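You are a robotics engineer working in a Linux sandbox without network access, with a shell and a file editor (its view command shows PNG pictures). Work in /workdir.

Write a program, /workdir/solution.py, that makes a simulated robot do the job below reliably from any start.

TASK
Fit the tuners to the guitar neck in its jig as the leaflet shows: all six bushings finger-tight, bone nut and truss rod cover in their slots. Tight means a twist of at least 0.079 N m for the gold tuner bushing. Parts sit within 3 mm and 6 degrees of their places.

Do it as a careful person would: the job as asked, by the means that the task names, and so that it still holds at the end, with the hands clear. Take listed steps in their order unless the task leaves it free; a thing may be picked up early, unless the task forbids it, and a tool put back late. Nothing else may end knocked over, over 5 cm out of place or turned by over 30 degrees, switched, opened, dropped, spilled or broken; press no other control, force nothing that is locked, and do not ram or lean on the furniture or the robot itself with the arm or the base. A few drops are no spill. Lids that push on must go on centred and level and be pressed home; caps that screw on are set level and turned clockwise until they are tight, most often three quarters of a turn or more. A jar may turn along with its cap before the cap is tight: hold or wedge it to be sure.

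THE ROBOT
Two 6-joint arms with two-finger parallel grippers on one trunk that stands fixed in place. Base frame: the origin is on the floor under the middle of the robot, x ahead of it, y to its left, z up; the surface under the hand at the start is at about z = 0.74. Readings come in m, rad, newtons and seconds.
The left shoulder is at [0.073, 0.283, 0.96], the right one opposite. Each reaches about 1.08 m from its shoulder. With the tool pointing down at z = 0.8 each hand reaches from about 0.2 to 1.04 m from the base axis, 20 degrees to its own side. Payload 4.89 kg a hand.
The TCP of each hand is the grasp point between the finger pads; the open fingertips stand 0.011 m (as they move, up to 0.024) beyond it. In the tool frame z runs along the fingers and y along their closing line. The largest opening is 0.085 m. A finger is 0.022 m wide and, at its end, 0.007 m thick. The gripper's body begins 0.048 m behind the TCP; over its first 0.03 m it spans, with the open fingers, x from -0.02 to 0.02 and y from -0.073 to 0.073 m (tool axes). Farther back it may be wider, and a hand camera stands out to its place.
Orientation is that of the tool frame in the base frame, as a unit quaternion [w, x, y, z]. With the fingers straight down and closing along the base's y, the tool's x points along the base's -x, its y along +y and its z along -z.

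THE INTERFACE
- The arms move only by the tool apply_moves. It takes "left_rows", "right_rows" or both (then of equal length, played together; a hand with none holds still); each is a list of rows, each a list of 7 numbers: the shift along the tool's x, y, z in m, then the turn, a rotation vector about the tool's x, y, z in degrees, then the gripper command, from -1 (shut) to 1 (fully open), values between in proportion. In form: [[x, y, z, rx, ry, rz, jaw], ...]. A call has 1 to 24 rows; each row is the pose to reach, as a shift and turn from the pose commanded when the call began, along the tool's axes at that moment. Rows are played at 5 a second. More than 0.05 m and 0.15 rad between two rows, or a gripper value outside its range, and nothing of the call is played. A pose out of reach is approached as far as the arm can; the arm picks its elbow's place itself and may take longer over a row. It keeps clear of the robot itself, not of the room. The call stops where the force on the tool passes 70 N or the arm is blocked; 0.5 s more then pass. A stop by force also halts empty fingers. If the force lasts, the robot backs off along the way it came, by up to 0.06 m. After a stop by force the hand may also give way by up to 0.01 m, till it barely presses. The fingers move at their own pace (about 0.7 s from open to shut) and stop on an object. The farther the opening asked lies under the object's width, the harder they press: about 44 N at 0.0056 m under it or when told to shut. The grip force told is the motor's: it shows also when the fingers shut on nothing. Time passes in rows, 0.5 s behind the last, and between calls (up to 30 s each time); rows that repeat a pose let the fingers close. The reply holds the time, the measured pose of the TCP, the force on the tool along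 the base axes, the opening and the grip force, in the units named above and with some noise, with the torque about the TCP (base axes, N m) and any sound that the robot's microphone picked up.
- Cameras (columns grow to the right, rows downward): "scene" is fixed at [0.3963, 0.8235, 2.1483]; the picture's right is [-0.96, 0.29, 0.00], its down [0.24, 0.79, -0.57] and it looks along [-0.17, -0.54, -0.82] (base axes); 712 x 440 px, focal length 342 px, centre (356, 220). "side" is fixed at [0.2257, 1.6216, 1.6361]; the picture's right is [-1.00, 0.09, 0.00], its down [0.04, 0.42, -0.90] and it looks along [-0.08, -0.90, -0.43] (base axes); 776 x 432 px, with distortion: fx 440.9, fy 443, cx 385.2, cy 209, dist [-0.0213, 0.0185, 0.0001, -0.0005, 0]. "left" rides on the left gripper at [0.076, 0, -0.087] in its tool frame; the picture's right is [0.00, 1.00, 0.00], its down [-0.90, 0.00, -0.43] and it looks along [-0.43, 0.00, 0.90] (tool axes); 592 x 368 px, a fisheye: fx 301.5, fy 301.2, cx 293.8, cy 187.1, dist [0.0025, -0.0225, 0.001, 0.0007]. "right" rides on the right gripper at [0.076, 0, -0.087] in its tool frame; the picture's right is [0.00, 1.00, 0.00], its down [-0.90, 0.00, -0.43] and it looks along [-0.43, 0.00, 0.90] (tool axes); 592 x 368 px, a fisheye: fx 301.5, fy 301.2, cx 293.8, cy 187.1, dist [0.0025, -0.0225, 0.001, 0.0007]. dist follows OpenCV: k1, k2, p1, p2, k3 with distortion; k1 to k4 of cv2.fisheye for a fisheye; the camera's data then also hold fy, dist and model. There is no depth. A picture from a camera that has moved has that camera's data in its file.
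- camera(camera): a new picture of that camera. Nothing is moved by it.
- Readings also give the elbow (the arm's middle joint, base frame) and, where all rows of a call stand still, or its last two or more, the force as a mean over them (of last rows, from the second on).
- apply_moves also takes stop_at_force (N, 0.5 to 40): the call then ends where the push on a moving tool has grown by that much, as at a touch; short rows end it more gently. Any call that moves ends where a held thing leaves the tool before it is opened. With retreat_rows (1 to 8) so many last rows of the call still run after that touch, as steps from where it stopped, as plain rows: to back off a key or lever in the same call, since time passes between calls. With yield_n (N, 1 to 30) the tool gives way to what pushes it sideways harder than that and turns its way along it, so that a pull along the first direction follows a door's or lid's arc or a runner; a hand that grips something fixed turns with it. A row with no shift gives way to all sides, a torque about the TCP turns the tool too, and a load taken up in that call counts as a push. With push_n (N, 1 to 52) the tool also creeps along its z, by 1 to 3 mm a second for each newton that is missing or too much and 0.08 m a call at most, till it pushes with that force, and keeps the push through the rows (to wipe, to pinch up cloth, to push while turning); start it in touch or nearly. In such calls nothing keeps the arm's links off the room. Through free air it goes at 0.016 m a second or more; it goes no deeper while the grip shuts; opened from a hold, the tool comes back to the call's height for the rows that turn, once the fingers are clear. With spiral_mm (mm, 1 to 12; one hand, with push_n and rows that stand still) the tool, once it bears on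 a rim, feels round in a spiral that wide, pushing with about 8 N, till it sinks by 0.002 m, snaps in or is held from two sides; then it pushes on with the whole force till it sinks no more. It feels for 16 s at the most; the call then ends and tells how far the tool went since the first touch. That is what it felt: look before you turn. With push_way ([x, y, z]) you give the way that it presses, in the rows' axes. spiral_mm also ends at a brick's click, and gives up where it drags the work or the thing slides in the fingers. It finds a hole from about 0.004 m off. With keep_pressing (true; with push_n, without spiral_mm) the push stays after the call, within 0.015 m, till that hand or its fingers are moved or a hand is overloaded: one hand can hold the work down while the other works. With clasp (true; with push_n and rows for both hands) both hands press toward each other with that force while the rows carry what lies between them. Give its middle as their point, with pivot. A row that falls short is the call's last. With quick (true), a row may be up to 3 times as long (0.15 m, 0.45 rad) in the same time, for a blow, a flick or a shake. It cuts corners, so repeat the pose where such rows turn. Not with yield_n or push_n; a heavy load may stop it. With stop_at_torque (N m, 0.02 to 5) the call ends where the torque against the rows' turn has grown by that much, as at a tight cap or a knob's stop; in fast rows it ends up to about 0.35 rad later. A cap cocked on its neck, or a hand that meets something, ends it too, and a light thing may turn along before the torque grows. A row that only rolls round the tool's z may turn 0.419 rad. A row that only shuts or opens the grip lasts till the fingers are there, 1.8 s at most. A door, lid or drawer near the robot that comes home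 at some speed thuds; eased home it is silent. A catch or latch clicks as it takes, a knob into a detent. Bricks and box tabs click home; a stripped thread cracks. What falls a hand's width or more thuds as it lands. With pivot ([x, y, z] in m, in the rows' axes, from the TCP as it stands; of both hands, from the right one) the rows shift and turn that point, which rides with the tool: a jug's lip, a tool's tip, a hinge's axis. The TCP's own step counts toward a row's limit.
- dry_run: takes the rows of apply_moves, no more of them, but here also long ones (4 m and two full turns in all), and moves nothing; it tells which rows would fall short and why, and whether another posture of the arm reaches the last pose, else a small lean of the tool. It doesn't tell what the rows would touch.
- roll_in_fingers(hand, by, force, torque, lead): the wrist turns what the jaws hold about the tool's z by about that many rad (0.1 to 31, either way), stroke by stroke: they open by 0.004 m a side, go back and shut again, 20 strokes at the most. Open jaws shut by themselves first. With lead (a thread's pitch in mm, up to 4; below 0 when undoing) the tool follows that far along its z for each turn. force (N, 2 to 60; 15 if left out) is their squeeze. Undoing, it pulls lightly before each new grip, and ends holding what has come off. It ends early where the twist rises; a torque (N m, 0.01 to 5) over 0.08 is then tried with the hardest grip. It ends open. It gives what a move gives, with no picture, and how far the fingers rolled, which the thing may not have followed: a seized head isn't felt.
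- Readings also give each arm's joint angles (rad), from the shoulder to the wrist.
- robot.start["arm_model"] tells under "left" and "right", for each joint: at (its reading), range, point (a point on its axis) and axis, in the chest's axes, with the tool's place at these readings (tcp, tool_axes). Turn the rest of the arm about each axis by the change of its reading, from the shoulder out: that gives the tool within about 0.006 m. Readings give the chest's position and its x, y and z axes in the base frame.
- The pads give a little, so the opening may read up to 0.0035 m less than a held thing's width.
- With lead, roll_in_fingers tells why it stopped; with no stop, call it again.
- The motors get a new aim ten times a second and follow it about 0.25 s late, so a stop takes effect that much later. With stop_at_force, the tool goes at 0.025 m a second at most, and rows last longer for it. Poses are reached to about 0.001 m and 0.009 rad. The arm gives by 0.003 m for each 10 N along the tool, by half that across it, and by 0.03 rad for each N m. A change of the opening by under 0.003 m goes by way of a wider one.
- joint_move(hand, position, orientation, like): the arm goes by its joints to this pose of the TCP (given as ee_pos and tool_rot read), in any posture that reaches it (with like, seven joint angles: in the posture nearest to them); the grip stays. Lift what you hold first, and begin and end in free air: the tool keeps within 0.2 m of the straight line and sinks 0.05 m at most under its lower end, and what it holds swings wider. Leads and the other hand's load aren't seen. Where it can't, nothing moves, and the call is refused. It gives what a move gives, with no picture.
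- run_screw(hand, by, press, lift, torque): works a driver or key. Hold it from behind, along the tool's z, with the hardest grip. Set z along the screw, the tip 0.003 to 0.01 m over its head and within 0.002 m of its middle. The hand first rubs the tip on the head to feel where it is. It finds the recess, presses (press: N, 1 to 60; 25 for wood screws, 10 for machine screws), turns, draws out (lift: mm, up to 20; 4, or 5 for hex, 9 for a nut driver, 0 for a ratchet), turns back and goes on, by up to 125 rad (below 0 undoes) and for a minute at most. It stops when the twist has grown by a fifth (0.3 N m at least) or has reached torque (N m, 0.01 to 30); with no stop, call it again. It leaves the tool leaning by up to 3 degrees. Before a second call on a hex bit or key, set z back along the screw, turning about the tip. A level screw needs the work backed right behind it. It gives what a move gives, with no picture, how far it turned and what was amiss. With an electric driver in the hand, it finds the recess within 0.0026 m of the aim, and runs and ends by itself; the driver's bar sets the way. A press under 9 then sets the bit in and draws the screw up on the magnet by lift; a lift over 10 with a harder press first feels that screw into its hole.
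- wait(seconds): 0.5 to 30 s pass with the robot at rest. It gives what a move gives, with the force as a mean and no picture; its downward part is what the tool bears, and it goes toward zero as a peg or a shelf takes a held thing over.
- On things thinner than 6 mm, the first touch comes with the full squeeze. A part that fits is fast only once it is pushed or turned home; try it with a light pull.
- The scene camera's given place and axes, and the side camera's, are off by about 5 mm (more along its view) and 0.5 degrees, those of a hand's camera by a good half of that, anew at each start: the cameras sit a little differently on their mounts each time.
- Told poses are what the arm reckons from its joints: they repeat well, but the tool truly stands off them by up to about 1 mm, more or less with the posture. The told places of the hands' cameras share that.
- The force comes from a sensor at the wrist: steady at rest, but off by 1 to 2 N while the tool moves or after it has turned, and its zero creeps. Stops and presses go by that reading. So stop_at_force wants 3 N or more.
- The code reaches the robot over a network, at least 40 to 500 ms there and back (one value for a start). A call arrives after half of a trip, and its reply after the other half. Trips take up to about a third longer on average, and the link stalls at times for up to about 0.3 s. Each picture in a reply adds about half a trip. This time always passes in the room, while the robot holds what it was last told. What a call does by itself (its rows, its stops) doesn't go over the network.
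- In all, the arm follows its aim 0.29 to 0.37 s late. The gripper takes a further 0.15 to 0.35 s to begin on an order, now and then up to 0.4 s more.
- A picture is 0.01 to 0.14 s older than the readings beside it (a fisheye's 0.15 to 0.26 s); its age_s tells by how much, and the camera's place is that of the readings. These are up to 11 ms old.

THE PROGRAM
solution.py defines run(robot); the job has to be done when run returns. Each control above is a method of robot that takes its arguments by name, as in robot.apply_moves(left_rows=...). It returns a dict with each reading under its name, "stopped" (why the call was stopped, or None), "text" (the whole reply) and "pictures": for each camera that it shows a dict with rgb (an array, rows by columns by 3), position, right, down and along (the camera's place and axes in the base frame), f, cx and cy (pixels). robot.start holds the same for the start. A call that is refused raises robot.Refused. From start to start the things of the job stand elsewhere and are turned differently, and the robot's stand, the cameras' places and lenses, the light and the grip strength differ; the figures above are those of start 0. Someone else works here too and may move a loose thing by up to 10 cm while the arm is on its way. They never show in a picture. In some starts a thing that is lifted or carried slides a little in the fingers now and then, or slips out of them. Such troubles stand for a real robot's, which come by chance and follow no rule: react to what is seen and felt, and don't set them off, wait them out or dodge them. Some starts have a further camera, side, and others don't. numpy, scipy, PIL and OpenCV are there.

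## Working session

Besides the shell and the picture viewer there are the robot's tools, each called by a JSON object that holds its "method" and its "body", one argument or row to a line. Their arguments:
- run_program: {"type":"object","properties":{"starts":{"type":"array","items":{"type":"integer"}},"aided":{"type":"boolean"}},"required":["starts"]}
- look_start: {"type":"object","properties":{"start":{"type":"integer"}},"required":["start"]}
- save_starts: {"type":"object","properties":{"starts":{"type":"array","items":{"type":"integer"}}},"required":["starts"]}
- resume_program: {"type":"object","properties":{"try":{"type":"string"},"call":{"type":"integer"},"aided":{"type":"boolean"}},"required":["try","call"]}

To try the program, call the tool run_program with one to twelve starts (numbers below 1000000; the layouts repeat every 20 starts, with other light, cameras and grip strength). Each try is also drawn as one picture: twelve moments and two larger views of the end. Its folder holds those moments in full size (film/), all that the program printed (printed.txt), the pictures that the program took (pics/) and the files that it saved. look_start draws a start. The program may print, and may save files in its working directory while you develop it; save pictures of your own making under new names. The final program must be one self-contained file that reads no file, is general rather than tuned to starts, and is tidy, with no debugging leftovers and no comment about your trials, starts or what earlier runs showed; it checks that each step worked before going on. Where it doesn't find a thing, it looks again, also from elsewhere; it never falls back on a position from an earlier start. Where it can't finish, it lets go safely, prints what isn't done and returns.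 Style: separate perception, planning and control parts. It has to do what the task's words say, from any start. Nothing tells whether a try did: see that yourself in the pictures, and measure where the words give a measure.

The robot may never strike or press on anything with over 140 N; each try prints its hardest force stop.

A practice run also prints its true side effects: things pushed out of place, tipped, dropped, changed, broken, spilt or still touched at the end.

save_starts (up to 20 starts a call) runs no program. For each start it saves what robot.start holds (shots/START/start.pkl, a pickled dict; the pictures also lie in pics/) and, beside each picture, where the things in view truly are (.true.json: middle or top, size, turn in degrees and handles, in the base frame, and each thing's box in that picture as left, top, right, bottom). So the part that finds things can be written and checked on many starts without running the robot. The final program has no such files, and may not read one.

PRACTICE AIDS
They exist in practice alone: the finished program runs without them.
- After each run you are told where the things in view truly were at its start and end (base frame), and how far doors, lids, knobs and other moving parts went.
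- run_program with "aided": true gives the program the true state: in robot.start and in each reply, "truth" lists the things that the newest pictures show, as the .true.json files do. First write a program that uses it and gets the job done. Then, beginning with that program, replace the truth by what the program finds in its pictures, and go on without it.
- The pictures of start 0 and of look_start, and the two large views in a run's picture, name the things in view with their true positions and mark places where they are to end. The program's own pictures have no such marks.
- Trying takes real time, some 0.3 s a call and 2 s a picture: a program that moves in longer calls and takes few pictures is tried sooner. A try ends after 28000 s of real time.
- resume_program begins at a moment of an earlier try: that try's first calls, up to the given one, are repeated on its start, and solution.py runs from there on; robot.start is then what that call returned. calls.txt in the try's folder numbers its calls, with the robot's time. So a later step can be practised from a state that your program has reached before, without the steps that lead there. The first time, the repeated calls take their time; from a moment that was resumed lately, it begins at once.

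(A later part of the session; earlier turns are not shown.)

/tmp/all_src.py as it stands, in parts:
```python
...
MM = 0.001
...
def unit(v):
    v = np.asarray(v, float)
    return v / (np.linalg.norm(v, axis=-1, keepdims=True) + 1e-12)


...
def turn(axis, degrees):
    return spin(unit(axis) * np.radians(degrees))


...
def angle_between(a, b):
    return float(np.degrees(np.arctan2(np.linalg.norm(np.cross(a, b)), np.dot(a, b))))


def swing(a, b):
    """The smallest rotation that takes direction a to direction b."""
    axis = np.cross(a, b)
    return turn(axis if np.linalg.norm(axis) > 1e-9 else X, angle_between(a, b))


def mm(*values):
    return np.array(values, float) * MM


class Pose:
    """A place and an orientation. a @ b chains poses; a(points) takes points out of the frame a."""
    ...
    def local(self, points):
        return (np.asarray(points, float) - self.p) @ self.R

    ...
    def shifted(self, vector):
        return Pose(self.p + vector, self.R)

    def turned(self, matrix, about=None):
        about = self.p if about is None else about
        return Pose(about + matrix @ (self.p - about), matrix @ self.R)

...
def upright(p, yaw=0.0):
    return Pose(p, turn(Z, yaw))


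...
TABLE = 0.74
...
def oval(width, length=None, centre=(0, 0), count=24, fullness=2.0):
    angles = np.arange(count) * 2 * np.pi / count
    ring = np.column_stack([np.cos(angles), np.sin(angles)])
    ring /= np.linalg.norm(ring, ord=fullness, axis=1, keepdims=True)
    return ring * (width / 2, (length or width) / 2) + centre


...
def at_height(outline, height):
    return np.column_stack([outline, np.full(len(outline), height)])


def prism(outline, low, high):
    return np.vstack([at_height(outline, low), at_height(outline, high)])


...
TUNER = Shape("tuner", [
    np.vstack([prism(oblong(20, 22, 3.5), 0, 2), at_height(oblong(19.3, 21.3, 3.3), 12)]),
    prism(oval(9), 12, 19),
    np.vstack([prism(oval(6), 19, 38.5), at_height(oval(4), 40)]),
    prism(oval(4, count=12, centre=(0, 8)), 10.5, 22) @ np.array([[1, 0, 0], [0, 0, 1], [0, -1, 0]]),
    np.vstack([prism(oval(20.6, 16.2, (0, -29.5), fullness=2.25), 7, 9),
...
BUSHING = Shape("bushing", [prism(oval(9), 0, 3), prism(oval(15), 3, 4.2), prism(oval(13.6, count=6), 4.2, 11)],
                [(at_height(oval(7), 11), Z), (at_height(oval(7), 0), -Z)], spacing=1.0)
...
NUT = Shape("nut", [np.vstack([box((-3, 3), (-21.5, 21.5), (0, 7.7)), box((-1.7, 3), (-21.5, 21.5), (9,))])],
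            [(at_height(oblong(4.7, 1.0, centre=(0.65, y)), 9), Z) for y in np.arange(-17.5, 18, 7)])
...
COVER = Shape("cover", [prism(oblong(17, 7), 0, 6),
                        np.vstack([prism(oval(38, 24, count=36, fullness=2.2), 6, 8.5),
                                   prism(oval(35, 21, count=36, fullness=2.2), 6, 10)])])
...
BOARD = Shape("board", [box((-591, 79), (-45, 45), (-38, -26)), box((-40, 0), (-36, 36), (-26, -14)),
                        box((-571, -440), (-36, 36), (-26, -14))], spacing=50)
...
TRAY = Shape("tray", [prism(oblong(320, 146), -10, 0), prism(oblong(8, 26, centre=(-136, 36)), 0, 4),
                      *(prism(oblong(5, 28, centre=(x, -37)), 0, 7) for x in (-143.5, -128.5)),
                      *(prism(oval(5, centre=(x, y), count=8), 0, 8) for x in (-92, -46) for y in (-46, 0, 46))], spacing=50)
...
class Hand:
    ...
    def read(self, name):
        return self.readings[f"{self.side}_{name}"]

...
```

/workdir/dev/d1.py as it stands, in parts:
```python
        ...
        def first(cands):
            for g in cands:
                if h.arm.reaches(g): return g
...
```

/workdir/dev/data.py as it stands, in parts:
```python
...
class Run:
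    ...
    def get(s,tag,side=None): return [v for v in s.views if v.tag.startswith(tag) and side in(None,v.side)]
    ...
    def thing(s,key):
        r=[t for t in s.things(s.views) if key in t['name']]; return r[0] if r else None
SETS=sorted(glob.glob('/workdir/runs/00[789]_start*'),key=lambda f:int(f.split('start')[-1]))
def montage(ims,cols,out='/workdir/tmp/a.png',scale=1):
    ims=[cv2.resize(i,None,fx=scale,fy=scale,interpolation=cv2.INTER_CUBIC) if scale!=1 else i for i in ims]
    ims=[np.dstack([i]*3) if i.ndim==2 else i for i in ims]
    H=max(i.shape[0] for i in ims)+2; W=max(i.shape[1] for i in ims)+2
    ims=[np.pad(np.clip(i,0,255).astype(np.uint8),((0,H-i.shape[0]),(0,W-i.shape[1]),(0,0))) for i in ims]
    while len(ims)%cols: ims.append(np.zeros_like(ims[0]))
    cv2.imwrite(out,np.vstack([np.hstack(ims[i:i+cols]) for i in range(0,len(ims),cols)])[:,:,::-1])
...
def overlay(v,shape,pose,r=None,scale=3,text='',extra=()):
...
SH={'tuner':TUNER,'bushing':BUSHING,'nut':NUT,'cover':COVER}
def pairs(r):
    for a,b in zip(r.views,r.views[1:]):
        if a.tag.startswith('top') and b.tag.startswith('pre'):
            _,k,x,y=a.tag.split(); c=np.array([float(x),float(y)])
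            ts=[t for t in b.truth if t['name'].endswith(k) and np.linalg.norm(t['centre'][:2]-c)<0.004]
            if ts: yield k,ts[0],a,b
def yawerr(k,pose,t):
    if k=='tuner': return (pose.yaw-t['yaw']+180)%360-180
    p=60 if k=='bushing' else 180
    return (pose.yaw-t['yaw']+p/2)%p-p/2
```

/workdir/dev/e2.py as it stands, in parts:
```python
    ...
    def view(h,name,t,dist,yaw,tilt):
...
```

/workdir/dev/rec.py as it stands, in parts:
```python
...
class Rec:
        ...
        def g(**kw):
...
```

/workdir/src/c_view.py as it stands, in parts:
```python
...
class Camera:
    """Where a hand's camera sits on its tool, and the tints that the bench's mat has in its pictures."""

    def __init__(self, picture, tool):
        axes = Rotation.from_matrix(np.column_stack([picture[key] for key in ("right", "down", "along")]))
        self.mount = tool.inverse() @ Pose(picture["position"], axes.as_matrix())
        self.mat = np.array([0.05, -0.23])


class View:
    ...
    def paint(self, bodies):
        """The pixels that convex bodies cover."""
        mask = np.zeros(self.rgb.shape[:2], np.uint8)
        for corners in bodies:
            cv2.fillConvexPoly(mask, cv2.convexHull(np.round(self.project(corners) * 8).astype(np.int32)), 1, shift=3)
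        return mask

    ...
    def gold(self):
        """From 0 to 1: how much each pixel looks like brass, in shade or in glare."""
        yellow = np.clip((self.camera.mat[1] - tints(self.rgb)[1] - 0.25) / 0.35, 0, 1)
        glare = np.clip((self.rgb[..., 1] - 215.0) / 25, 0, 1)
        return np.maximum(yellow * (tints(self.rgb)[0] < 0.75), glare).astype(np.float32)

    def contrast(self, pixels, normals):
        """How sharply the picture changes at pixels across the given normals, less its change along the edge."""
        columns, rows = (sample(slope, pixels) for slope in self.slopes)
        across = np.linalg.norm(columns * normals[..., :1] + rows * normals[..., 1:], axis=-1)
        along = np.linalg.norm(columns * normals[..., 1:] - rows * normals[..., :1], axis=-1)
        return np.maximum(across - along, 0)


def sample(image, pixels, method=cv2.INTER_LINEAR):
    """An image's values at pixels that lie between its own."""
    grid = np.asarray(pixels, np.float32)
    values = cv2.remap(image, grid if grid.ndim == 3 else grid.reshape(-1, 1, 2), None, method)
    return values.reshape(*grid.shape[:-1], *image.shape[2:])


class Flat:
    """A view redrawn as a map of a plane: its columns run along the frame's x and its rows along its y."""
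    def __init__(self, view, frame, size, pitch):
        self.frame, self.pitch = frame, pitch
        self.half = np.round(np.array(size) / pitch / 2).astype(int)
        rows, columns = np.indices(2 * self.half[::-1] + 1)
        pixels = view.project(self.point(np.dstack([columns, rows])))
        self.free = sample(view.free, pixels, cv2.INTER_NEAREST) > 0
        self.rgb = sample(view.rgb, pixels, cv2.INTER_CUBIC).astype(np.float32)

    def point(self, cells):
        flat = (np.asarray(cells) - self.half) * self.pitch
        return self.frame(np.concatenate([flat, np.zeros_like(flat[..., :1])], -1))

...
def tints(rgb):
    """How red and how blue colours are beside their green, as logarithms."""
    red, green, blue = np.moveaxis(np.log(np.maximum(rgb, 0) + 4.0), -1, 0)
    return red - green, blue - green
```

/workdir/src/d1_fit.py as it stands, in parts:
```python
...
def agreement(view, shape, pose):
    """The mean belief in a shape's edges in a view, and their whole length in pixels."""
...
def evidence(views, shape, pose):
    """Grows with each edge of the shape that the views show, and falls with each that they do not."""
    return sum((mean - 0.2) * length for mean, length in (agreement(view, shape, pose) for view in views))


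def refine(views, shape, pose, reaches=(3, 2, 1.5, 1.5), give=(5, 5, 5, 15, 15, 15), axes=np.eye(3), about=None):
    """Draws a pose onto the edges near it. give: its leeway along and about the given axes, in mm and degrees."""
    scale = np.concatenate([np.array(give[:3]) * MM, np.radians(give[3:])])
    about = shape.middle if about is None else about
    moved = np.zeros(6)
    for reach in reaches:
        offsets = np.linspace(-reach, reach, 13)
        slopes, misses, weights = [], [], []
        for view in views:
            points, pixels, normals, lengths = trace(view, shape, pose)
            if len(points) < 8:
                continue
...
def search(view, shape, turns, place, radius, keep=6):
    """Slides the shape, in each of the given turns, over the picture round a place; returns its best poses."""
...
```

View /workdir/tmp/a.png

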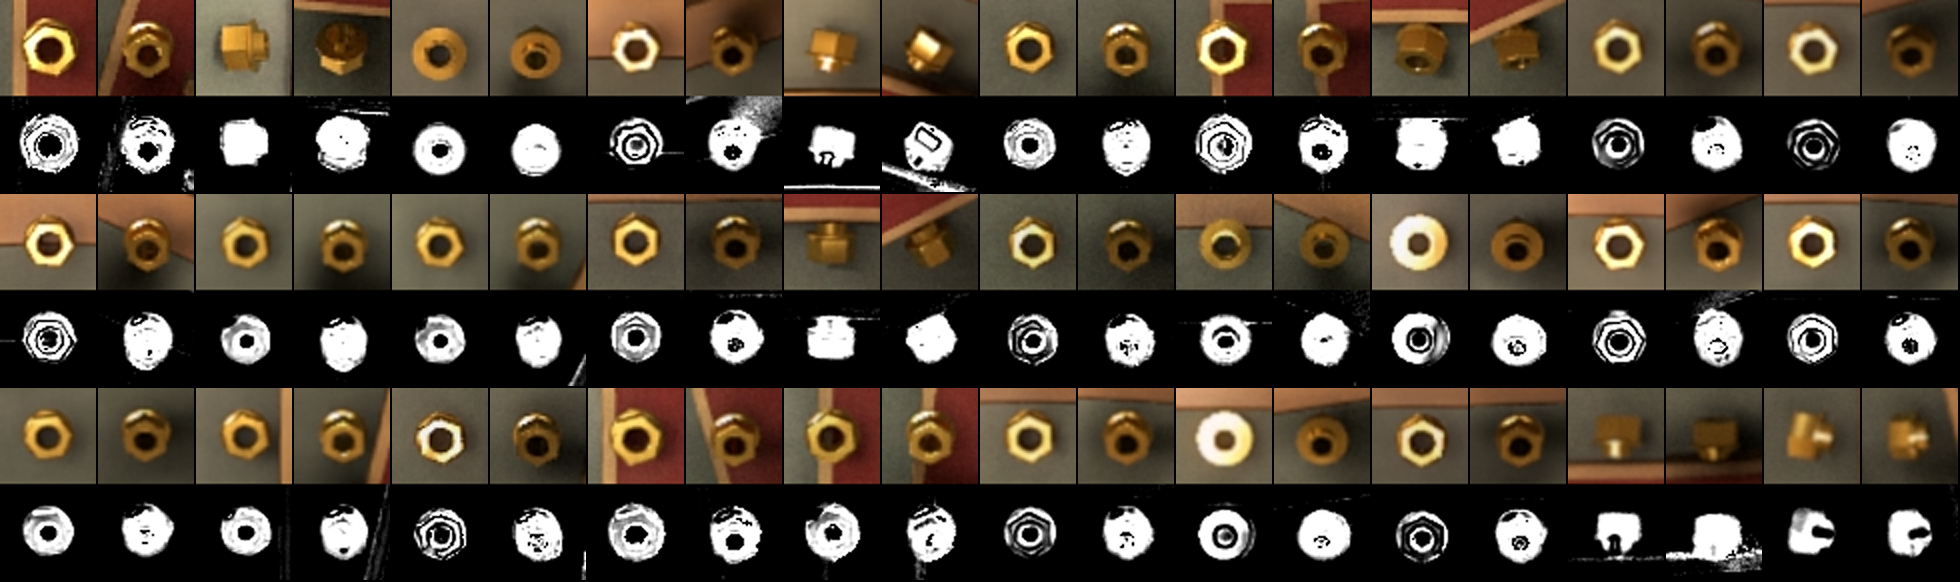

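```bash
cd /workdir && python - <<'E'
p='/workdir/src/c_view.py'; s=open(p).read()
s=s.replace('''    """Where a hand's camera sits on its tool, and the tints that the bench's mat has in its pictures."""''','''    """Where a hand's camera sits on its tool."""''')
s=s.replace("        self.mat = np.array([0.05, -0.23])\n","")
a=s.index("        yellow = np.clip"); b=s.index("    def contrast(self")
s=s[:a]+'''        (red, blue), green = tints(self.rgb), self.rgb[..., 1].copy()
        yellow = (np.clip((-blue - 0.5) / 0.35, 0, 1) * (red < 0.75)).astype(np.float32)
        glint = cv2.morphologyEx(yellow, cv2.MORPH_CLOSE, disc(4)) * (green > 1.15 * cv2.medianBlur(green, 61))
        return np.max([yellow, glint, np.clip((green - 215.0) / 25, 0, 1)], axis=0).astype(np.float32)

'''+s[b:]
s=s.replace('''def sample(''','''def disc(radius):
    return (np.hypot(*np.ogrid[-radius:radius + 1, -radius:radius + 1]) <= radius + 0.3).astype(np.uint8)


def sample(''')
s=s.replace("        self.rgb = sample(view.rgb, pixels, cv2.INTER_CUBIC)","        self.pixels, self.rgb = pixels, sample(view.rgb, pixels, cv2.INTER_CUBIC)")
s+='''

class Relief:
    """The heights of convex bodies over the bench, on a grid of millimetres round a place."""

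    def __init__(self, bodies, centre, half=0.4):
        self.corner, self.margins = np.asarray(centre)[:2] - half, {}
        self.grid = np.full((int(2 * half / MM),) * 2, TABLE, np.float32)
        for corners in sorted(bodies, key=lambda corners: corners[:, 2].max()):
            outline = cv2.convexHull(np.round((corners[:, :2] - self.corner) / MM * 8).astype(np.int32))
            cv2.fillConvexPoly(self.grid, outline, float(corners[:, 2].max()), shift=3)

    def gap(self, points, margin=0):
        """How far points stand above the bodies at the least, with these widened by a margin in mm, or narrowed."""
        if margin not in self.margins:
            self.margins[margin] = (cv2.dilate if margin > 0 else cv2.erode)(self.grid, disc(abs(margin)))
        columns, rows = np.clip((points[..., :2].reshape(-1, 2) - self.corner) / MM + 0.5, 0, len(self.grid) - 1).T
        return float((points[..., 2].ravel() - self.margins[margin][rows.astype(int), columns.astype(int)]).min())
'''
open(p,'w').write(s)
p='/workdir/src/d1_fit.py'; s=open(p).read()
s=s.replace('''    """Grows with each edge of the shape that the views show, and falls with each that they do not."""
    return sum((mean - 0.2) * length for mean, length in (agreement(view, shape, pose) for view in views))
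''','''    """Grows with each edge of the shape that the views show, and falls with each that they do not."""
    score = sum((mean - 0.3) * length for mean, length in (agreement(view, shape, pose) for view in views))
    if shape is BUSHING:
        score += sum(np.sum(2 * brass(view, pose) - 1) for view in views) / 4
    return score


def brass(view, pose):
    """How golden the pixels are that a bushing at this pose would cover, its bore left out."""
    eye = pose.local(view.pose.p)
    mask = view.paint(BUSHING.bodies(pose)) & view.free
    if not 0 < eye[2] < 11 * MM:
        mask &= 1 - view.paint([pose(at_height(oval(7), 11 * (eye[2] > 0)) * MM)])
    return view.gold[mask > 0]
''')
open(p,'w').write(s)
E
cat > src/d3_parts.py <<'E'


# ---- The loose parts

class Lead:
    """A place where a loose part may lie. Once it has been looked at closely it has a shape and a pose."""

    def __init__(self, place, strength, golden=False, shape=None, pose=None):
        self.place, self.strength, self.golden, self.shape, self.pose = place, strength, golden, shape, pose
        self.failures = 0

    def bodies(self):
        if self.shape:
            return self.shape.bodies(self.pose)
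        return [prism(oval(24 if self.golden else 60, count=12), 0, 25 if self.golden else 52) * MM + [*self.place[:2], TABLE]]


def apart(first, second):
    """The level distance between places."""
    return np.linalg.norm((np.asarray(first) - second)[..., :2], axis=-1)


def blobs(image, flat, radius):
    """The round bright spots of a map, as (strength, place)."""
    width = radius / flat.pitch
    free = flat.free.astype(np.float32)
    cover = cv2.GaussianBlur(free, (0, 0), width)
    smooth = cv2.GaussianBlur(image * free, (0, 0), width) / (cover + 1e-6)
    xx, xy, yy = (cv2.Sobel(smooth, -1, dx, 2 - dx, scale=width ** 2 / 4) for dx in (2, 1, 0))
    strength = -(xx + yy) / 2 - 0.7 * np.hypot((xx - yy) / 2, xy)
    peaks = (strength == cv2.dilate(strength, disc(5))) & (cover > 0.9) & (strength > 0.06)
    return [(float(strength[row, column]), flat.point((column, row))) for row, column in np.argwhere(peaks)]


def find_leads(view, place, size):
    """The golden and the pale spots that a view shows round a place, strongest first."""
    flat = Flat(view, Pose(place), size, 1.25 * MM)
    pale = np.log(flat.rgb[..., 1:].sum(2) + 20)
    leads = [Lead(spot, strength, True) for strength, spot in blobs(np.clip(-tints(flat.rgb)[1], 0, 2), flat, 4.5 * MM)]
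    leads += [Lead(spot, strength) for radius in mm(5, 10) for strength, spot in blobs(pale, flat, radius)]
    return sorted(leads, key=lambda lead: -lead.strength)


# For each shape: the leans in which it lies still on a level surface, and others that it has when propped on something.
STEADY = {TUNER: [turn(X, 0), turn(Y, 90), turn(Y, -90), turn(X, 90)],
          BUSHING: [turn(X, 0), turn(X, 180), turn(X, 46), turn(X, 102)],
          NUT: [turn(X, 0), turn(Y, 90), turn(Y, -90), turn(Y, 180)],
          COVER: [turn(X, 0), turn(X, 180), turn(X, 35), turn(X, -35)]}
PROPPED = {TUNER: [turn(X, 20), turn(X, -20), turn(Y, 20), turn(Y, -20)],
           BUSHING: [turn(X, 92) @ turn(Z, 30)], NUT: [], COVER: []}


def resting_turns(shape):
    """The orientations in which a part may lie, coarsely spaced."""
    turns = []
    for lean in STEADY[shape] + PROPPED[shape]:
        level = abs(lean[2, 2]) > 0.99
        step = {BUSHING: 10 if level else 15, NUT: 6}.get(shape, 10)
        span = {BUSHING: 60, COVER: 180}.get(shape, 360) if level else 360
        turns += [turn(Z, yaw) @ lean for yaw in range(0, span, step)]
    return turns


def lower(view, shape, pose, ground):
    """Slides a pose along a view's line of sight until it rests on the ground."""
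    ray = unit(pose(shape.middle) - view.pose.p)
    for _ in range(2):
        pose = pose.shifted(ray * ground.gap(pose(shape.skin), -2) / -ray[2])
    return pose


def steadied(shape, pose):
    """The nearest pose in which the part would lie still on a level surface, and how far it is in degrees."""
    up = pose.R[2]
    ups = [lean[2] for lean in STEADY[shape]]
    if shape is BUSHING:
        ups = [np.array([*unit(up[:2]) * np.hypot(*other[:2]), other[2]]) for other in ups]
    nearest = max(ups, key=lambda other: other @ up)
    return pose.turned(swing(pose.R @ nearest, Z), pose(shape.middle)), angle_between(nearest, up)


def polish(views, shape, pose, ground):
    """Fits a part freely and as lying still, and returns the better fit as (score, pose)."""
    free = refine(views, shape, pose, give=(5, 5, 3, 10, 10, 15))
    still, lean = steadied(shape, free)
    fits = [(0.9, free)]
    if lean < 25:
        still = lower(views[0], shape, still, ground)
        fits.append((1.0, refine(views, shape, still, (2, 1.5, 1.5), (3, 3, 0.1, 0.01, 0.01, 10))))

    def score(weight, pose):
        points = pose(shape.skin)
        afloat = max(ground.gap(points, 2), -ground.gap(points, -2), 1.5 * MM) - 1.5 * MM
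        return weight * evidence(views, shape, pose) * max(1 - afloat / (15 * MM), 0.7)

    return max(((score(*fit), fit[1]) for fit in fits), key=lambda fit: fit[0])


def locate(views, shape, place, ground):
    """The best fit of a shape near a place, as (score, pose). The first view looks straight down."""
    starts = []
    for leans in ([m for m in resting_turns(shape) if m[2, 2] > 0.9], [m for m in resting_turns(shape) if m[2, 2] <= 0.9]):
        starts += search(views[0], shape, leans, place, 0.7 * shape.radius + 2 * MM, 30 if shape is BUSHING else 6)
    starts = [refine(views, shape, lower(views[0], shape, pose, ground), (4, 2), (4, 4, 1, 3, 3, 8)) for pose in starts]
    starts.sort(key=lambda pose: -evidence(views, shape, pose))
    return max((polish(views, shape, pose, ground) for pose in starts[:4]), key=lambda fit: fit[0], default=(0, None))
E
cat > /tmp/t2.py <<'E'
exec(open('/workdir/dev/data.py').read())
kind=sys.argv[1]; rng=np.random.default_rng(0); ims=[]; rows=[]; t0=time.time()
def truth_ground(r,c):
    t=r.thing('red tuner'); b=r.thing('neck board'); j=r.thing('jig')
    B=TRAY.bodies(upright([*t['centre'][:2],0.75],t['yaw']+90))+BOARD.bodies(upright([*b['centre'][:2],0.778],b['yaw']+180)@Pose(mm(256,0,0)))
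    return Relief(B,c,0.15)
for f in SETS[int(sys.argv[2])::int(sys.argv[3])]:
    r=Run(f)
    for k,t,a,b in pairs(r):
        if k!=kind: continue
        sh=SH[k]; place=np.array(t['centre'])+rng.normal(0,0.002,3)
        sc,p=locate([a,b],sh,place,truth_ground(r,place))
        e=(p(sh.middle)-t['centre'])*1000; ye=yawerr('tuner' if k=='nut' else k,p,t); ag=[agreement(v,sh,p)[0] for v in(a,b)]
        bad=np.linalg.norm(e)>2.5 or abs(p.tilt-t['tilt'])>5 or (t['tilt']<30 and abs(ye)>(10 if k=='bushing' else 5))
        rows.append([*e,ye if t['tilt']<30 else 0,p.tilt-t['tilt'],*ag,sc,bad])
        if bad or t['tilt']>3:
            txt=f"{r.start} t{t['tilt']} {p.tilt:.0f} y{ye:.0f}"; print('BAD'*int(bad),txt,e,np.round(ag,2),np.round(sc))
            ims+=[overlay(v,sh,p,scale=4 if k=='bushing' else 1.5,r=24 if k=='bushing' else 64,text=txt) for v in(a,b)]
rows=np.array(rows); g=rows[rows[:,-1]==0]; print(len(rows),'bad',rows[:,-1].sum(),'time',(time.time()-t0)/len(rows)); print(g.mean(0),g.std(0),g.min(0),g.max(0),sep='\n')
if ims: montage(ims[:48],8,out=f'/workdir/tmp/{kind}.png')
E
export OMP_NUM_THREADS=1; (python /tmp/t2.py bushing 0 1; python /tmp/t2.py nut 0 1) > /tmp/o1.txt 2>&1 & sleep 1; (python /tmp/t2.py tuner 0 1; python /tmp/t2.py cover 0 1) > /tmp/o2.txt 2>&1; wait; cat /tmp/o1.txt /tmp/o2.txt | cut -c1-150
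```

```text
 20 t102 98 y0 [-0.526 -0.554 -0.525] [0.51 0.63] 263.0
 21 t180 180 y-29 [ 0.908 -0.508  0.495] [0.63 0.55] 256.0
BAD 22 t94 102 y-26 [ 0.655 -0.642  0.755] [0.46 0.38] 206.0
 24 t47 46 y7 [-0.929 -0.039  0.094] [0.57 0.48] 260.0
 29 t90 88 y-8 [-0.937 -0.354 -0.104] [0.47 0.47] 209.0
 30 t180 180 y-10 [-0.217  0.32   0.489] [0.74 0.54] 274.0
 31 t180 180 y-30 [-0.344 -0.224  0.505] [0.56 0.6 ] 240.0
 37 t180 180 y-19 [ 0.165 -0.215  0.5  ] [0.49 0.5 ] 213.0
BAD 39 t102 93 y14 [-0.587 -0.39   2.037] [0.41 0.37] 170.0
BAD 39 t100 89 y-27 [-0.5   -0.759  0.71 ] [0.38 0.37] 147.0
119 bad 3.0 time 0.4000426620996299
[ -0.046  -0.078   0.478   0.341  -0.058   0.632   0.664 268.023   0.   ]
[ 0.435  0.441  0.115  1.697  0.403  0.05   0.049 43.324  0.   ]
[ -0.937  -1.166  -0.525  -3.622  -3.871   0.474   0.469 174.852   0.   ]
[  1.033   0.953   0.515   6.589   0.      0.74    0.754 379.691   0.   ]
/tmp/t2.py:19: RuntimeWarning: Mean of empty slice.
  rows=np.array(rows); g=rows[rows[:,-1]==0]; print(len(rows),'bad',rows[:,-1].sum(),'time',(time.time()-t0)/len(rows)); print(g.mean(0),g.std(0),g.mi
numpy/_core/_methods.py:136: RuntimeWarning: invalid va
  ret = um.true_divide(
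numpy/_core/_methods.py:222: RuntimeWarning: Degrees of
  ret = _var(a, axis=axis, dtype=dtype, out=out, ddof=ddof,
numpy/_core/_methods.py:180: RuntimeWarning: invalid va
  arrmean = um.true_divide(arrmean, div, out=arrmean,
numpy/_core/_methods.py:211: RuntimeWarning: invalid va
  ret = um.true_divide(
BAD 20 t0 3 y-180 [-0.181  0.068  0.051] [0.63 0.69] 246.0
BAD 21 t0 175 y-3 [-0.085 -0.177  0.828] [0.76 0.69] 181.0
BAD 22 t0 174 y-5 [ 0.25  -0.658  0.241] [0.85 0.7 ] 197.0
BAD 23 t0 175 y27 [ 0.289 -0.196 -1.121] [0.72 0.69] 168.0
BAD 24 t0 4 y-180 [ 0.008 -0.136 -0.395] [0.65 0.55] 207.0
BAD 25 t0 8 y-180 [-0.781 -0.189  0.574] [0.57 0.59] 202.0
BAD 26 t0 176 y24 [ 0.069  0.186 -0.592] [0.71 0.68] 168.0
BAD 27 t0 173 y-177 [-0.305 -0.187 -1.21 ] [0.8  0.67] 178.0
BAD 28 t0 175 y155 [ 1.168 -0.204 -1.925] [0.76 0.67] 155.0
BAD 29 t0 0 y-180 [-0.213  0.028  0.502] [0.55 0.53] 179.0
BAD 30 t0 0 y-180 [-0.349  0.538  0.485] [0.52 0.51] 154.0
BAD 31 t0 175 y6 [ 0.269  0.353 -0.319] [0.86 0.7 ] 210.0
BAD 32 t0 0 y180 [0.088 0.681 0.494] [0.56 0.52] 183.0
BAD 33 t0 0 y-180 [0.293 0.138 0.487] [0.52 0.54] 168.0
BAD 34 t0 174 y9 [-0.098 -0.101 -1.886] [0.81 0.67] 168.0
BAD 35 t0 3 y-180 [-0.174 -0.237  1.141] [0.61 0.6 ] 202.0
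BAD 36 t0 6 y-180 [-0.525 -0.199  1.48 ] [0.55 0.57] 174.0
BAD 37 t0 180 y26 [-0.776 -0.175  0.495] [0.57 0.66] 151.0
BAD 38 t0 174 y-179 [ 0.722  0.386 -0.745] [0.86 0.73] 210.0
BAD 39 t0 177 y-164 [ 0.097 -0.408 -0.955] [0.69 0.57] 140.0
20 bad 20.0 time 0.5243561148643494
Traceback (most recent call last):
  File "/tmp/t2.py", line 19, in <module>
    rows=np.array(rows); g=rows[rows[:,-1]==0]; print(len(rows),'bad',rows[:,-1].sum(),'time',(time.time()-t0)/len(rows)); print(g.mean(0),g.std(0),g.
                                                                                                                                                    ~~
ValueError: zero-size array to reduction operation minimum which has no identity
 21 t86 88 y2 [1.425 0.021 0.584] [0.47 0.49] 115.0
BAD 21 t1 3 y-0 [ 0.698 -0.86   2.546] [0.62 0.63] 287.0
 21 t90 88 y-94 [1.221 0.298 0.652] [0.49 0.47] 125.0
 22 t6 5 y-0 [-0.444 -0.415  1.057] [0.56 0.62] 256.0
BAD 22 t23 18 y4 [-0.767 -1.776  0.829] [0.47 0.5 ] 156.0
 23 t8 9 y-1 [ 0.263 -1.177  1.542] [0.59 0.55] 241.0
 25 t22 19 y-2 [ 0.67 -0.31 -0.09] [0.56 0.45] 188.0
BAD 26 t0 1 y-1 [-0.465 -0.11   2.538] [0.57 0.66] 267.0
 26 t90 90 y91 [ 1.041 -0.116  0.313] [0.56 0.5 ] 187.0
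 27 t4 4 y0 [-0.945  0.18  -0.483] [0.56 0.6 ] 256.0
 28 t8 7 y0 [-0.359 -1.089  1.595] [0.51 0.55] 197.0
 29 t90 90 y-92 [0.545 0.201 0.281] [0.5  0.52] 167.0
 30 t21 19 y1 [ 0.638  1.068 -0.024] [0.62 0.54] 236.0
 31 t90 90 y92 [ 0.474 -0.316  0.276] [0.55 0.55] 199.0
 32 t22 22 y0 [-0.303  0.696 -0.037] [0.57 0.55] 222.0
 32 t7 6 y0 [-0.052  1.011 -0.024] [0.51 0.55] 207.0
 36 t90 90 y92 [ 0.184 -0.454  0.3  ] [0.56 0.54] 196.0
 36 t90 90 y92 [0.51  0.422 0.277] [0.44 0.56] 162.0
 39 t90 90 y-92 [-0.219  1.316  0.313] [0.41 0.5 ] 121.0
117 bad 3.0 time 0.689723137097481
[ -0.073   0.039   0.364  -0.141   0.944   0.564   0.599 253.715   0.   ]
[ 0.554  0.551  0.586  0.552  1.331  0.047  0.052 41.641  0.   ]
[ -1.25   -1.319  -0.501  -1.938  -2.504   0.41    0.448 114.554   0.   ]
[  1.425   1.316   2.327   0.921   3.81    0.662   0.711 347.892   0.   ]
 29 t13 13 y0 [-0.688  0.562  1.163] [0.62 0.62] 188.0
BAD 32 t6 0 y-0 [0.217 0.705 0.027] [0.6  0.55] 181.0
BAD 35 t0 6 y0 [-0.093 -0.4    1.36 ] [0.62 0.6 ] 183.0
20 bad 2.0 time 0.5235191702842712
[  0.194  -0.141   0.157  -0.041   0.182   0.601   0.595 188.535   0.   ]
[ 0.464  0.465  0.361  0.457  0.703  0.015  0.038 13.928  0.   ]
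[ -0.688  -0.791  -0.001  -0.892   0.      0.568   0.487 156.241   0.   ]
[  1.268   0.822   1.19    0.606   3.074   0.626   0.641 212.409   0.   ]
```

```bash
cd /workdir; ls; ls src dev; wc -l src/*.py; cat src/a_geometry.py src/b_shapes.py
```

```text
dev
pics
runs
shots
solution.py
src
start0
tmp
dev:
base.py
build.sh
cam.py
d1.py
data.py
e1.py
e2.py
e3.py
e4.py
rec.py
state38.py
x1.py
x2.py
x3.py
x4.py
x5.py
x6.py
x7.py
x_common.py

src:
a_geometry.py
b_shapes.py
c_view.py
d1_fit.py
d2_bench.py
d3_parts.py
e_arm.py
g_hand.py
   96 src/a_geometry.py
  182 src/b_shapes.py
  143 src/c_view.py
  116 src/d1_fit.py
   91 src/d2_bench.py
  106 src/d3_parts.py
   54 src/e_arm.py
   79 src/g_hand.py
  867 total
"""Fits six tuners, the neck, six bushings, the bone nut and the truss rod cover, in the leaflet's order.

Parts of this file: geometry, the shapes of the things, perception, planning, control, and the job itself.
Lengths are in metres unless a name or a comment says otherwise.
"""
import functools
import itertools

import cv2
import numpy as np
from scipy.optimize import least_squares
from scipy.spatial import ConvexHull
from scipy.spatial.transform import Rotation

# ======================================================================================================================
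# Geometry
# ======================================================================================================================

MM = 0.001
X, Y, Z = np.eye(3)
DOWN = np.diag([-1.0, 1.0, -1.0])  # the tool with its fingers down and its camera toward the robot


def unit(v):
    v = np.asarray(v, float)
    return v / (np.linalg.norm(v, axis=-1, keepdims=True) + 1e-12)


def spin(vector):
    """The rotation matrix of a rotation vector."""
    return cv2.Rodrigues(np.asarray(vector, float))[0]


def turn(axis, degrees):
    return spin(unit(axis) * np.radians(degrees))


def spin_of(matrix):
    return Rotation.from_matrix(matrix).as_rotvec()


def angle_between(a, b):
    return float(np.degrees(np.arctan2(np.linalg.norm(np.cross(a, b)), np.dot(a, b))))


def swing(a, b):
    """The smallest rotation that takes direction a to direction b."""
    axis = np.cross(a, b)
    return turn(axis if np.linalg.norm(axis) > 1e-9 else X, angle_between(a, b))


def mm(*values):
    return np.array(values, float) * MM


class Pose:
    """A place and an orientation. a @ b chains poses; a(points) takes points out of the frame a."""

    def __init__(self, p=(0, 0, 0), R=np.eye(3)):
        self.p, self.R = np.array(p, float), np.array(R, float)

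    def __matmul__(self, other):
        return Pose(self(other.p), self.R @ other.R)

    def __call__(self, points):
        return np.asarray(points, float) @ self.R.T + self.p

    def local(self, points):
        return (np.asarray(points, float) - self.p) @ self.R

    def inverse(self):
        return Pose(-self.p @ self.R, self.R.T)

    def shifted(self, vector):
        return Pose(self.p + vector, self.R)

    def turned(self, matrix, about=None):
        about = self.p if about is None else about
        return Pose(about + matrix @ (self.p - about), matrix @ self.R)

    def gap(self, other):
        """How far another pose is, in metres and in degrees."""
        return np.linalg.norm(other.p - self.p), np.degrees(np.linalg.norm(spin_of(self.R.T @ other.R)))

    @property
    def yaw(self):
        level = swing(self.R[:, 2], Z) @ self.R
        return float(np.degrees(np.arctan2(level[1, 0], level[0, 0])))

    @property
    def tilt(self):
        return angle_between(self.R[:, 2], Z)


def upright(p, yaw=0.0):
    return Pose(p, turn(Z, yaw))


# ======================================================================================================================
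# The shapes of the things (their measures in mm)
# ======================================================================================================================

TABLE = 0.74
WIDEST = 0.085


def oval(width, length=None, centre=(0, 0), count=24, fullness=2.0):
    angles = np.arange(count) * 2 * np.pi / count
    ring = np.column_stack([np.cos(angles), np.sin(angles)])
    ring /= np.linalg.norm(ring, ord=fullness, axis=1, keepdims=True)
    return ring * (width / 2, (length or width) / 2) + centre


def oblong(width, length, radius=0.0, centre=(0, 0)):
    corners = []
    for quarter, signs in enumerate([(1, 1), (-1, 1), (-1, -1), (1, -1)]):
        for angle in np.radians(90 * quarter + np.linspace(0, 90, 5 if radius else 1)):
            corners.append(np.multiply(signs, [width / 2 - radius, length / 2 - radius])
                           + radius * np.array([np.cos(angle), np.sin(angle)]))
    return np.array(corners) + centre


def at_height(outline, height):
    return np.column_stack([outline, np.full(len(outline), height)])


def prism(outline, low, high):
    return np.vstack([at_height(outline, low), at_height(outline, high)])


def box(xs, ys, zs):
    return np.array(list(itertools.product(xs, ys, zs)), float)


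class Solid:
    """A convex body, given by its corners."""

    def __init__(self, corners):
        self.hull = ConvexHull(np.asarray(corners) * MM)
        self.corners = self.hull.points[self.hull.vertices]
        self.planes = np.unique(self.hull.equations.round(7), axis=0)

    def distance(self, points):
        """Below zero inside; outside it is the distance or somewhat less."""
        return (points @ self.planes[:, :3].T + self.planes[:, 3]).max(-1)

    def crossed(self, points, rays):
        """Which of the rays from these points pass through the body."""
        height = points @ self.planes[:, :3].T + self.planes[:, 3] + 0.1 * MM
        slope = rays @ self.planes[:, :3].T
        reach = -height / np.where(np.abs(slope) < 1e-9, 1e-9, slope)
        enter = np.where(slope < -1e-9, reach, 0).max(1)
        return np.where(slope > -1e-9, reach, np.inf).min(1) > enter

    def edges(self):
        """The ends of each edge and the normals of the two faces that meet in it."""
        hull = self.hull
        for face, neighbours in enumerate(hull.neighbors):
            for corner, other in enumerate(neighbours):
                first, second = hull.equations[[face, other], :3]
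                if other > face and first @ second < 0.9999:
                    yield *hull.points[np.delete(hull.simplices[face], corner)], first, second

    def skin(self, spacing):
        """Points spread over the surface, with the corners among them."""
        points = [self.corners]
        for triangle in self.hull.points[self.hull.simplices]:
            count = int(np.linalg.norm(triangle - np.roll(triangle, 1, 0), axis=1).max() / spacing) + 1
            a, b = np.nonzero(np.add.outer(np.arange(count + 1), np.arange(count + 1)) <= count)
            points.append(np.column_stack([a, b, count - a - b]) / count @ triangle)
        points = np.vstack(points)
        return np.vstack([self.corners, points[np.unique(np.round(points / spacing), axis=0, return_index=True)[1]]])


class Shape:
    """Convex bodies and lines drawn on them, with points spread along the edges that a camera may see."""

    def __init__(self, name, bodies, lines=(), spacing=1.5):
        self.name, self.solids = name, [Solid(corners) for corners in bodies]
        self.corners = np.vstack([solid.corners for solid in self.solids])
        self.middle = (self.corners.min(0) + self.corners.max(0)) / 2
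        self.radius = np.linalg.norm(self.corners - self.middle, axis=1).max()
        edges = [(*edge, index) for index, solid in enumerate(self.solids) for edge in solid.edges()]
        for line, facing in lines:
            edges += [(a * MM, b * MM, facing, facing, -1) for a, b in zip(line, np.roll(line, -1, 0))]
        rows = []
        for a, b, first, second, index in edges:
            count = max(1, round(np.linalg.norm(b - a) / (spacing * MM)))
            rows += [(a + (b - a) * (k + 0.5) / count, (b - a) / count, first, second, index) for k in range(count)]
        self.points, self.steps, self.first, self.second, self.owner = (np.array(column) for column in zip(*rows))
        self.sharp = (np.sum(self.first * self.second, 1) < 0.72) | (self.owner < 0)

    def skin(self):
        return np.vstack([solid.skin(2 * MM) for solid in self.solids])

    def bodies(self, pose):
        return [pose(solid.corners) for solid in self.solids]

    def visible(self, eye):
        """The indices of the edge points seen from a place in the shape's frame, and which of them are outline."""
        rays = eye - self.points
        first, second = np.sum(self.first * rays, 1) > 0, np.sum(self.second * rays, 1) > 0
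        chosen = np.flatnonzero((first != second) | (first & self.sharp))
        for index, solid in enumerate(self.solids):
            hidden = solid.crossed(self.points[chosen], unit(rays[chosen])) & (self.owner[chosen] != index)
            chosen = chosen[~hidden]
        return chosen, (first != second)[chosen]

    def distance(self, points):
        return np.min([solid.distance(points) for solid in self.solids], axis=0)


# A tuner stands on its body, with its post up along z and its button toward -y.
TUNER = Shape("tuner", [
    np.vstack([prism(oblong(20, 22, 3.5), 0, 2), at_height(oblong(19.3, 21.3, 3.3), 12)]),
    prism(oval(9), 12, 19),
    np.vstack([prism(oval(6), 19, 38.5), at_height(oval(4), 40)]),
    prism(oval(4, count=12, centre=(0, 8)), 10.5, 22) @ np.array([[1, 0, 0], [0, 0, 1], [0, -1, 0]]),
    np.vstack([prism(oval(20.6, 16.2, (0, -29.5), fullness=2.25), 7, 9),
               prism(oval(18.4, 14, (0, -29.5), fullness=2.25), 5, 11)])])

# A bushing stands on its sleeve, with its hexagon up and two of the flats across y.
BUSHING = Shape("bushing", [prism(oval(9), 0, 3), prism(oval(15), 3, 4.2), prism(oval(13.6, count=6), 4.2, 11)],
                [(at_height(oval(7), 11), Z), (at_height(oval(7), 0), -Z)], spacing=1.0)

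# The nut is long along y, with the slots for the strings on top and its bevel toward -x.
NUT = Shape("nut", [np.vstack([box((-3, 3), (-21.5, 21.5), (0, 7.7)), box((-1.7, 3), (-21.5, 21.5), (9,))])],
            [(at_height(oblong(4.7, 1.0, centre=(0.65, y)), 9), Z) for y in np.arange(-17.5, 18, 7)])

# The cover stands on its tab and is long along x.
COVER = Shape("cover", [prism(oblong(17, 7), 0, 6),
                        np.vstack([prism(oval(38, 24, count=36, fullness=2.2), 6, 8.5),
                                   prism(oval(35, 21, count=36, fullness=2.2), 6, 10)])])

# The jig's frame lies amid the pockets on top of the blue block, the neck's amid the holes on top of the headstock.
# In both, x runs away from the heel. The board under the neck has the frame that the neck has on it.
HOLES = np.array([(along, across, 0) for along in (-38, 0, 38) for across in (-21, 21)]) * MM
BLOCK = Shape("block", [prism(oblong(124, 76), -21, 0)],
              [(at_height(oblong(21.3, 23.3, 3, hole[:2] / MM), 0), Z) for hole in HOLES], spacing=2.5)
JIG = Shape("jig", [box((-591, 79), (-62, 62), (-33, -21)), prism(oblong(124, 76), -21, 0),
                    box((-591, -485), (-50, 50), (-21, 23))], spacing=50)
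NECK = Shape("neck", [np.vstack([box((-60, 71), (-37.5, 37.5), (-14, 0)), box((-90,), (-22, 22), (-14, 0))]),
                      box((-104, -89), (-22, 22), (-14, 7.5)),
                      np.vstack([box((-104,), (-22, 22), (-14, 10.5)), box((-571,), (-29, 29), (-14, 10.5))])], spacing=50)
BOARD = Shape("board", [box((-591, 79), (-45, 45), (-38, -26)), box((-40, 0), (-36, 36), (-26, -14)),
                        box((-571, -440), (-36, 36), (-26, -14))], spacing=50)

# The tray's frame is the middle of its red top. It bears six pegs, two rails and the nut's stand.
TRAY_TOP = Shape("tray", [prism(oblong(320, 146), -10, 0)], [(at_height(oblong(312, 138), 0), Z)], spacing=4)
TRAY = Shape("tray", [prism(oblong(320, 146), -10, 0), prism(oblong(8, 26, centre=(-136, 36)), 0, 4),
                      *(prism(oblong(5, 28, centre=(x, -37)), 0, 7) for x in (-143.5, -128.5)),
                      *(prism(oval(5, centre=(x, y), count=8), 0, 8) for x in (-92, -46) for y in (-46, 0, 46))], spacing=50)


def fingertip(opening):
    """How far the fingertips stand beyond the TCP."""
    return (24.4 - 13.8 * ((opening / MM - 8) / 77) ** 2) * MM


def hand_bodies(opening):
    """The hand as convex bodies in the tool's frame, in mm: its fingers, its palm, and what lies behind them."""
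    inner, tip = opening / MM / 2, fingertip(opening) / MM
    fingers, palm = [], [box((-20, 20), (-45, 45), (-80, -52))]
    for side in ((1, -1, 1), (1, 1, 1)):
        fingers += [box((-11, 11), (inner, inner + 7), (tip - 38, tip)) * side,
                    box((-11, 11), (inner + 7, inner + 14), (tip - 46, tip - 6)) * side]
        palm.append(np.vstack([box((-18, 18), (inner + 6, inner + 33), (tip - 44,)),
                               box((-20, 20), (12, 64 + inner / 4), (-52, -75))]) * side)
    return fingers, palm, [prism(oval(80, count=12), -200, -95), box((-56, -20), (-15, 15), (-120, -83)),
                           box((20, 98), (-18, 18), (-115, -83))]


@functools.cache
def hand_skin(millimetres):
    """Points on the hand's surface at an opening."""
    return np.vstack([Solid(body).skin(spacing) for bodies, spacing in zip(hand_bodies(millimetres * MM), mm(3, 7, 9))
                      for body in bodies])
```

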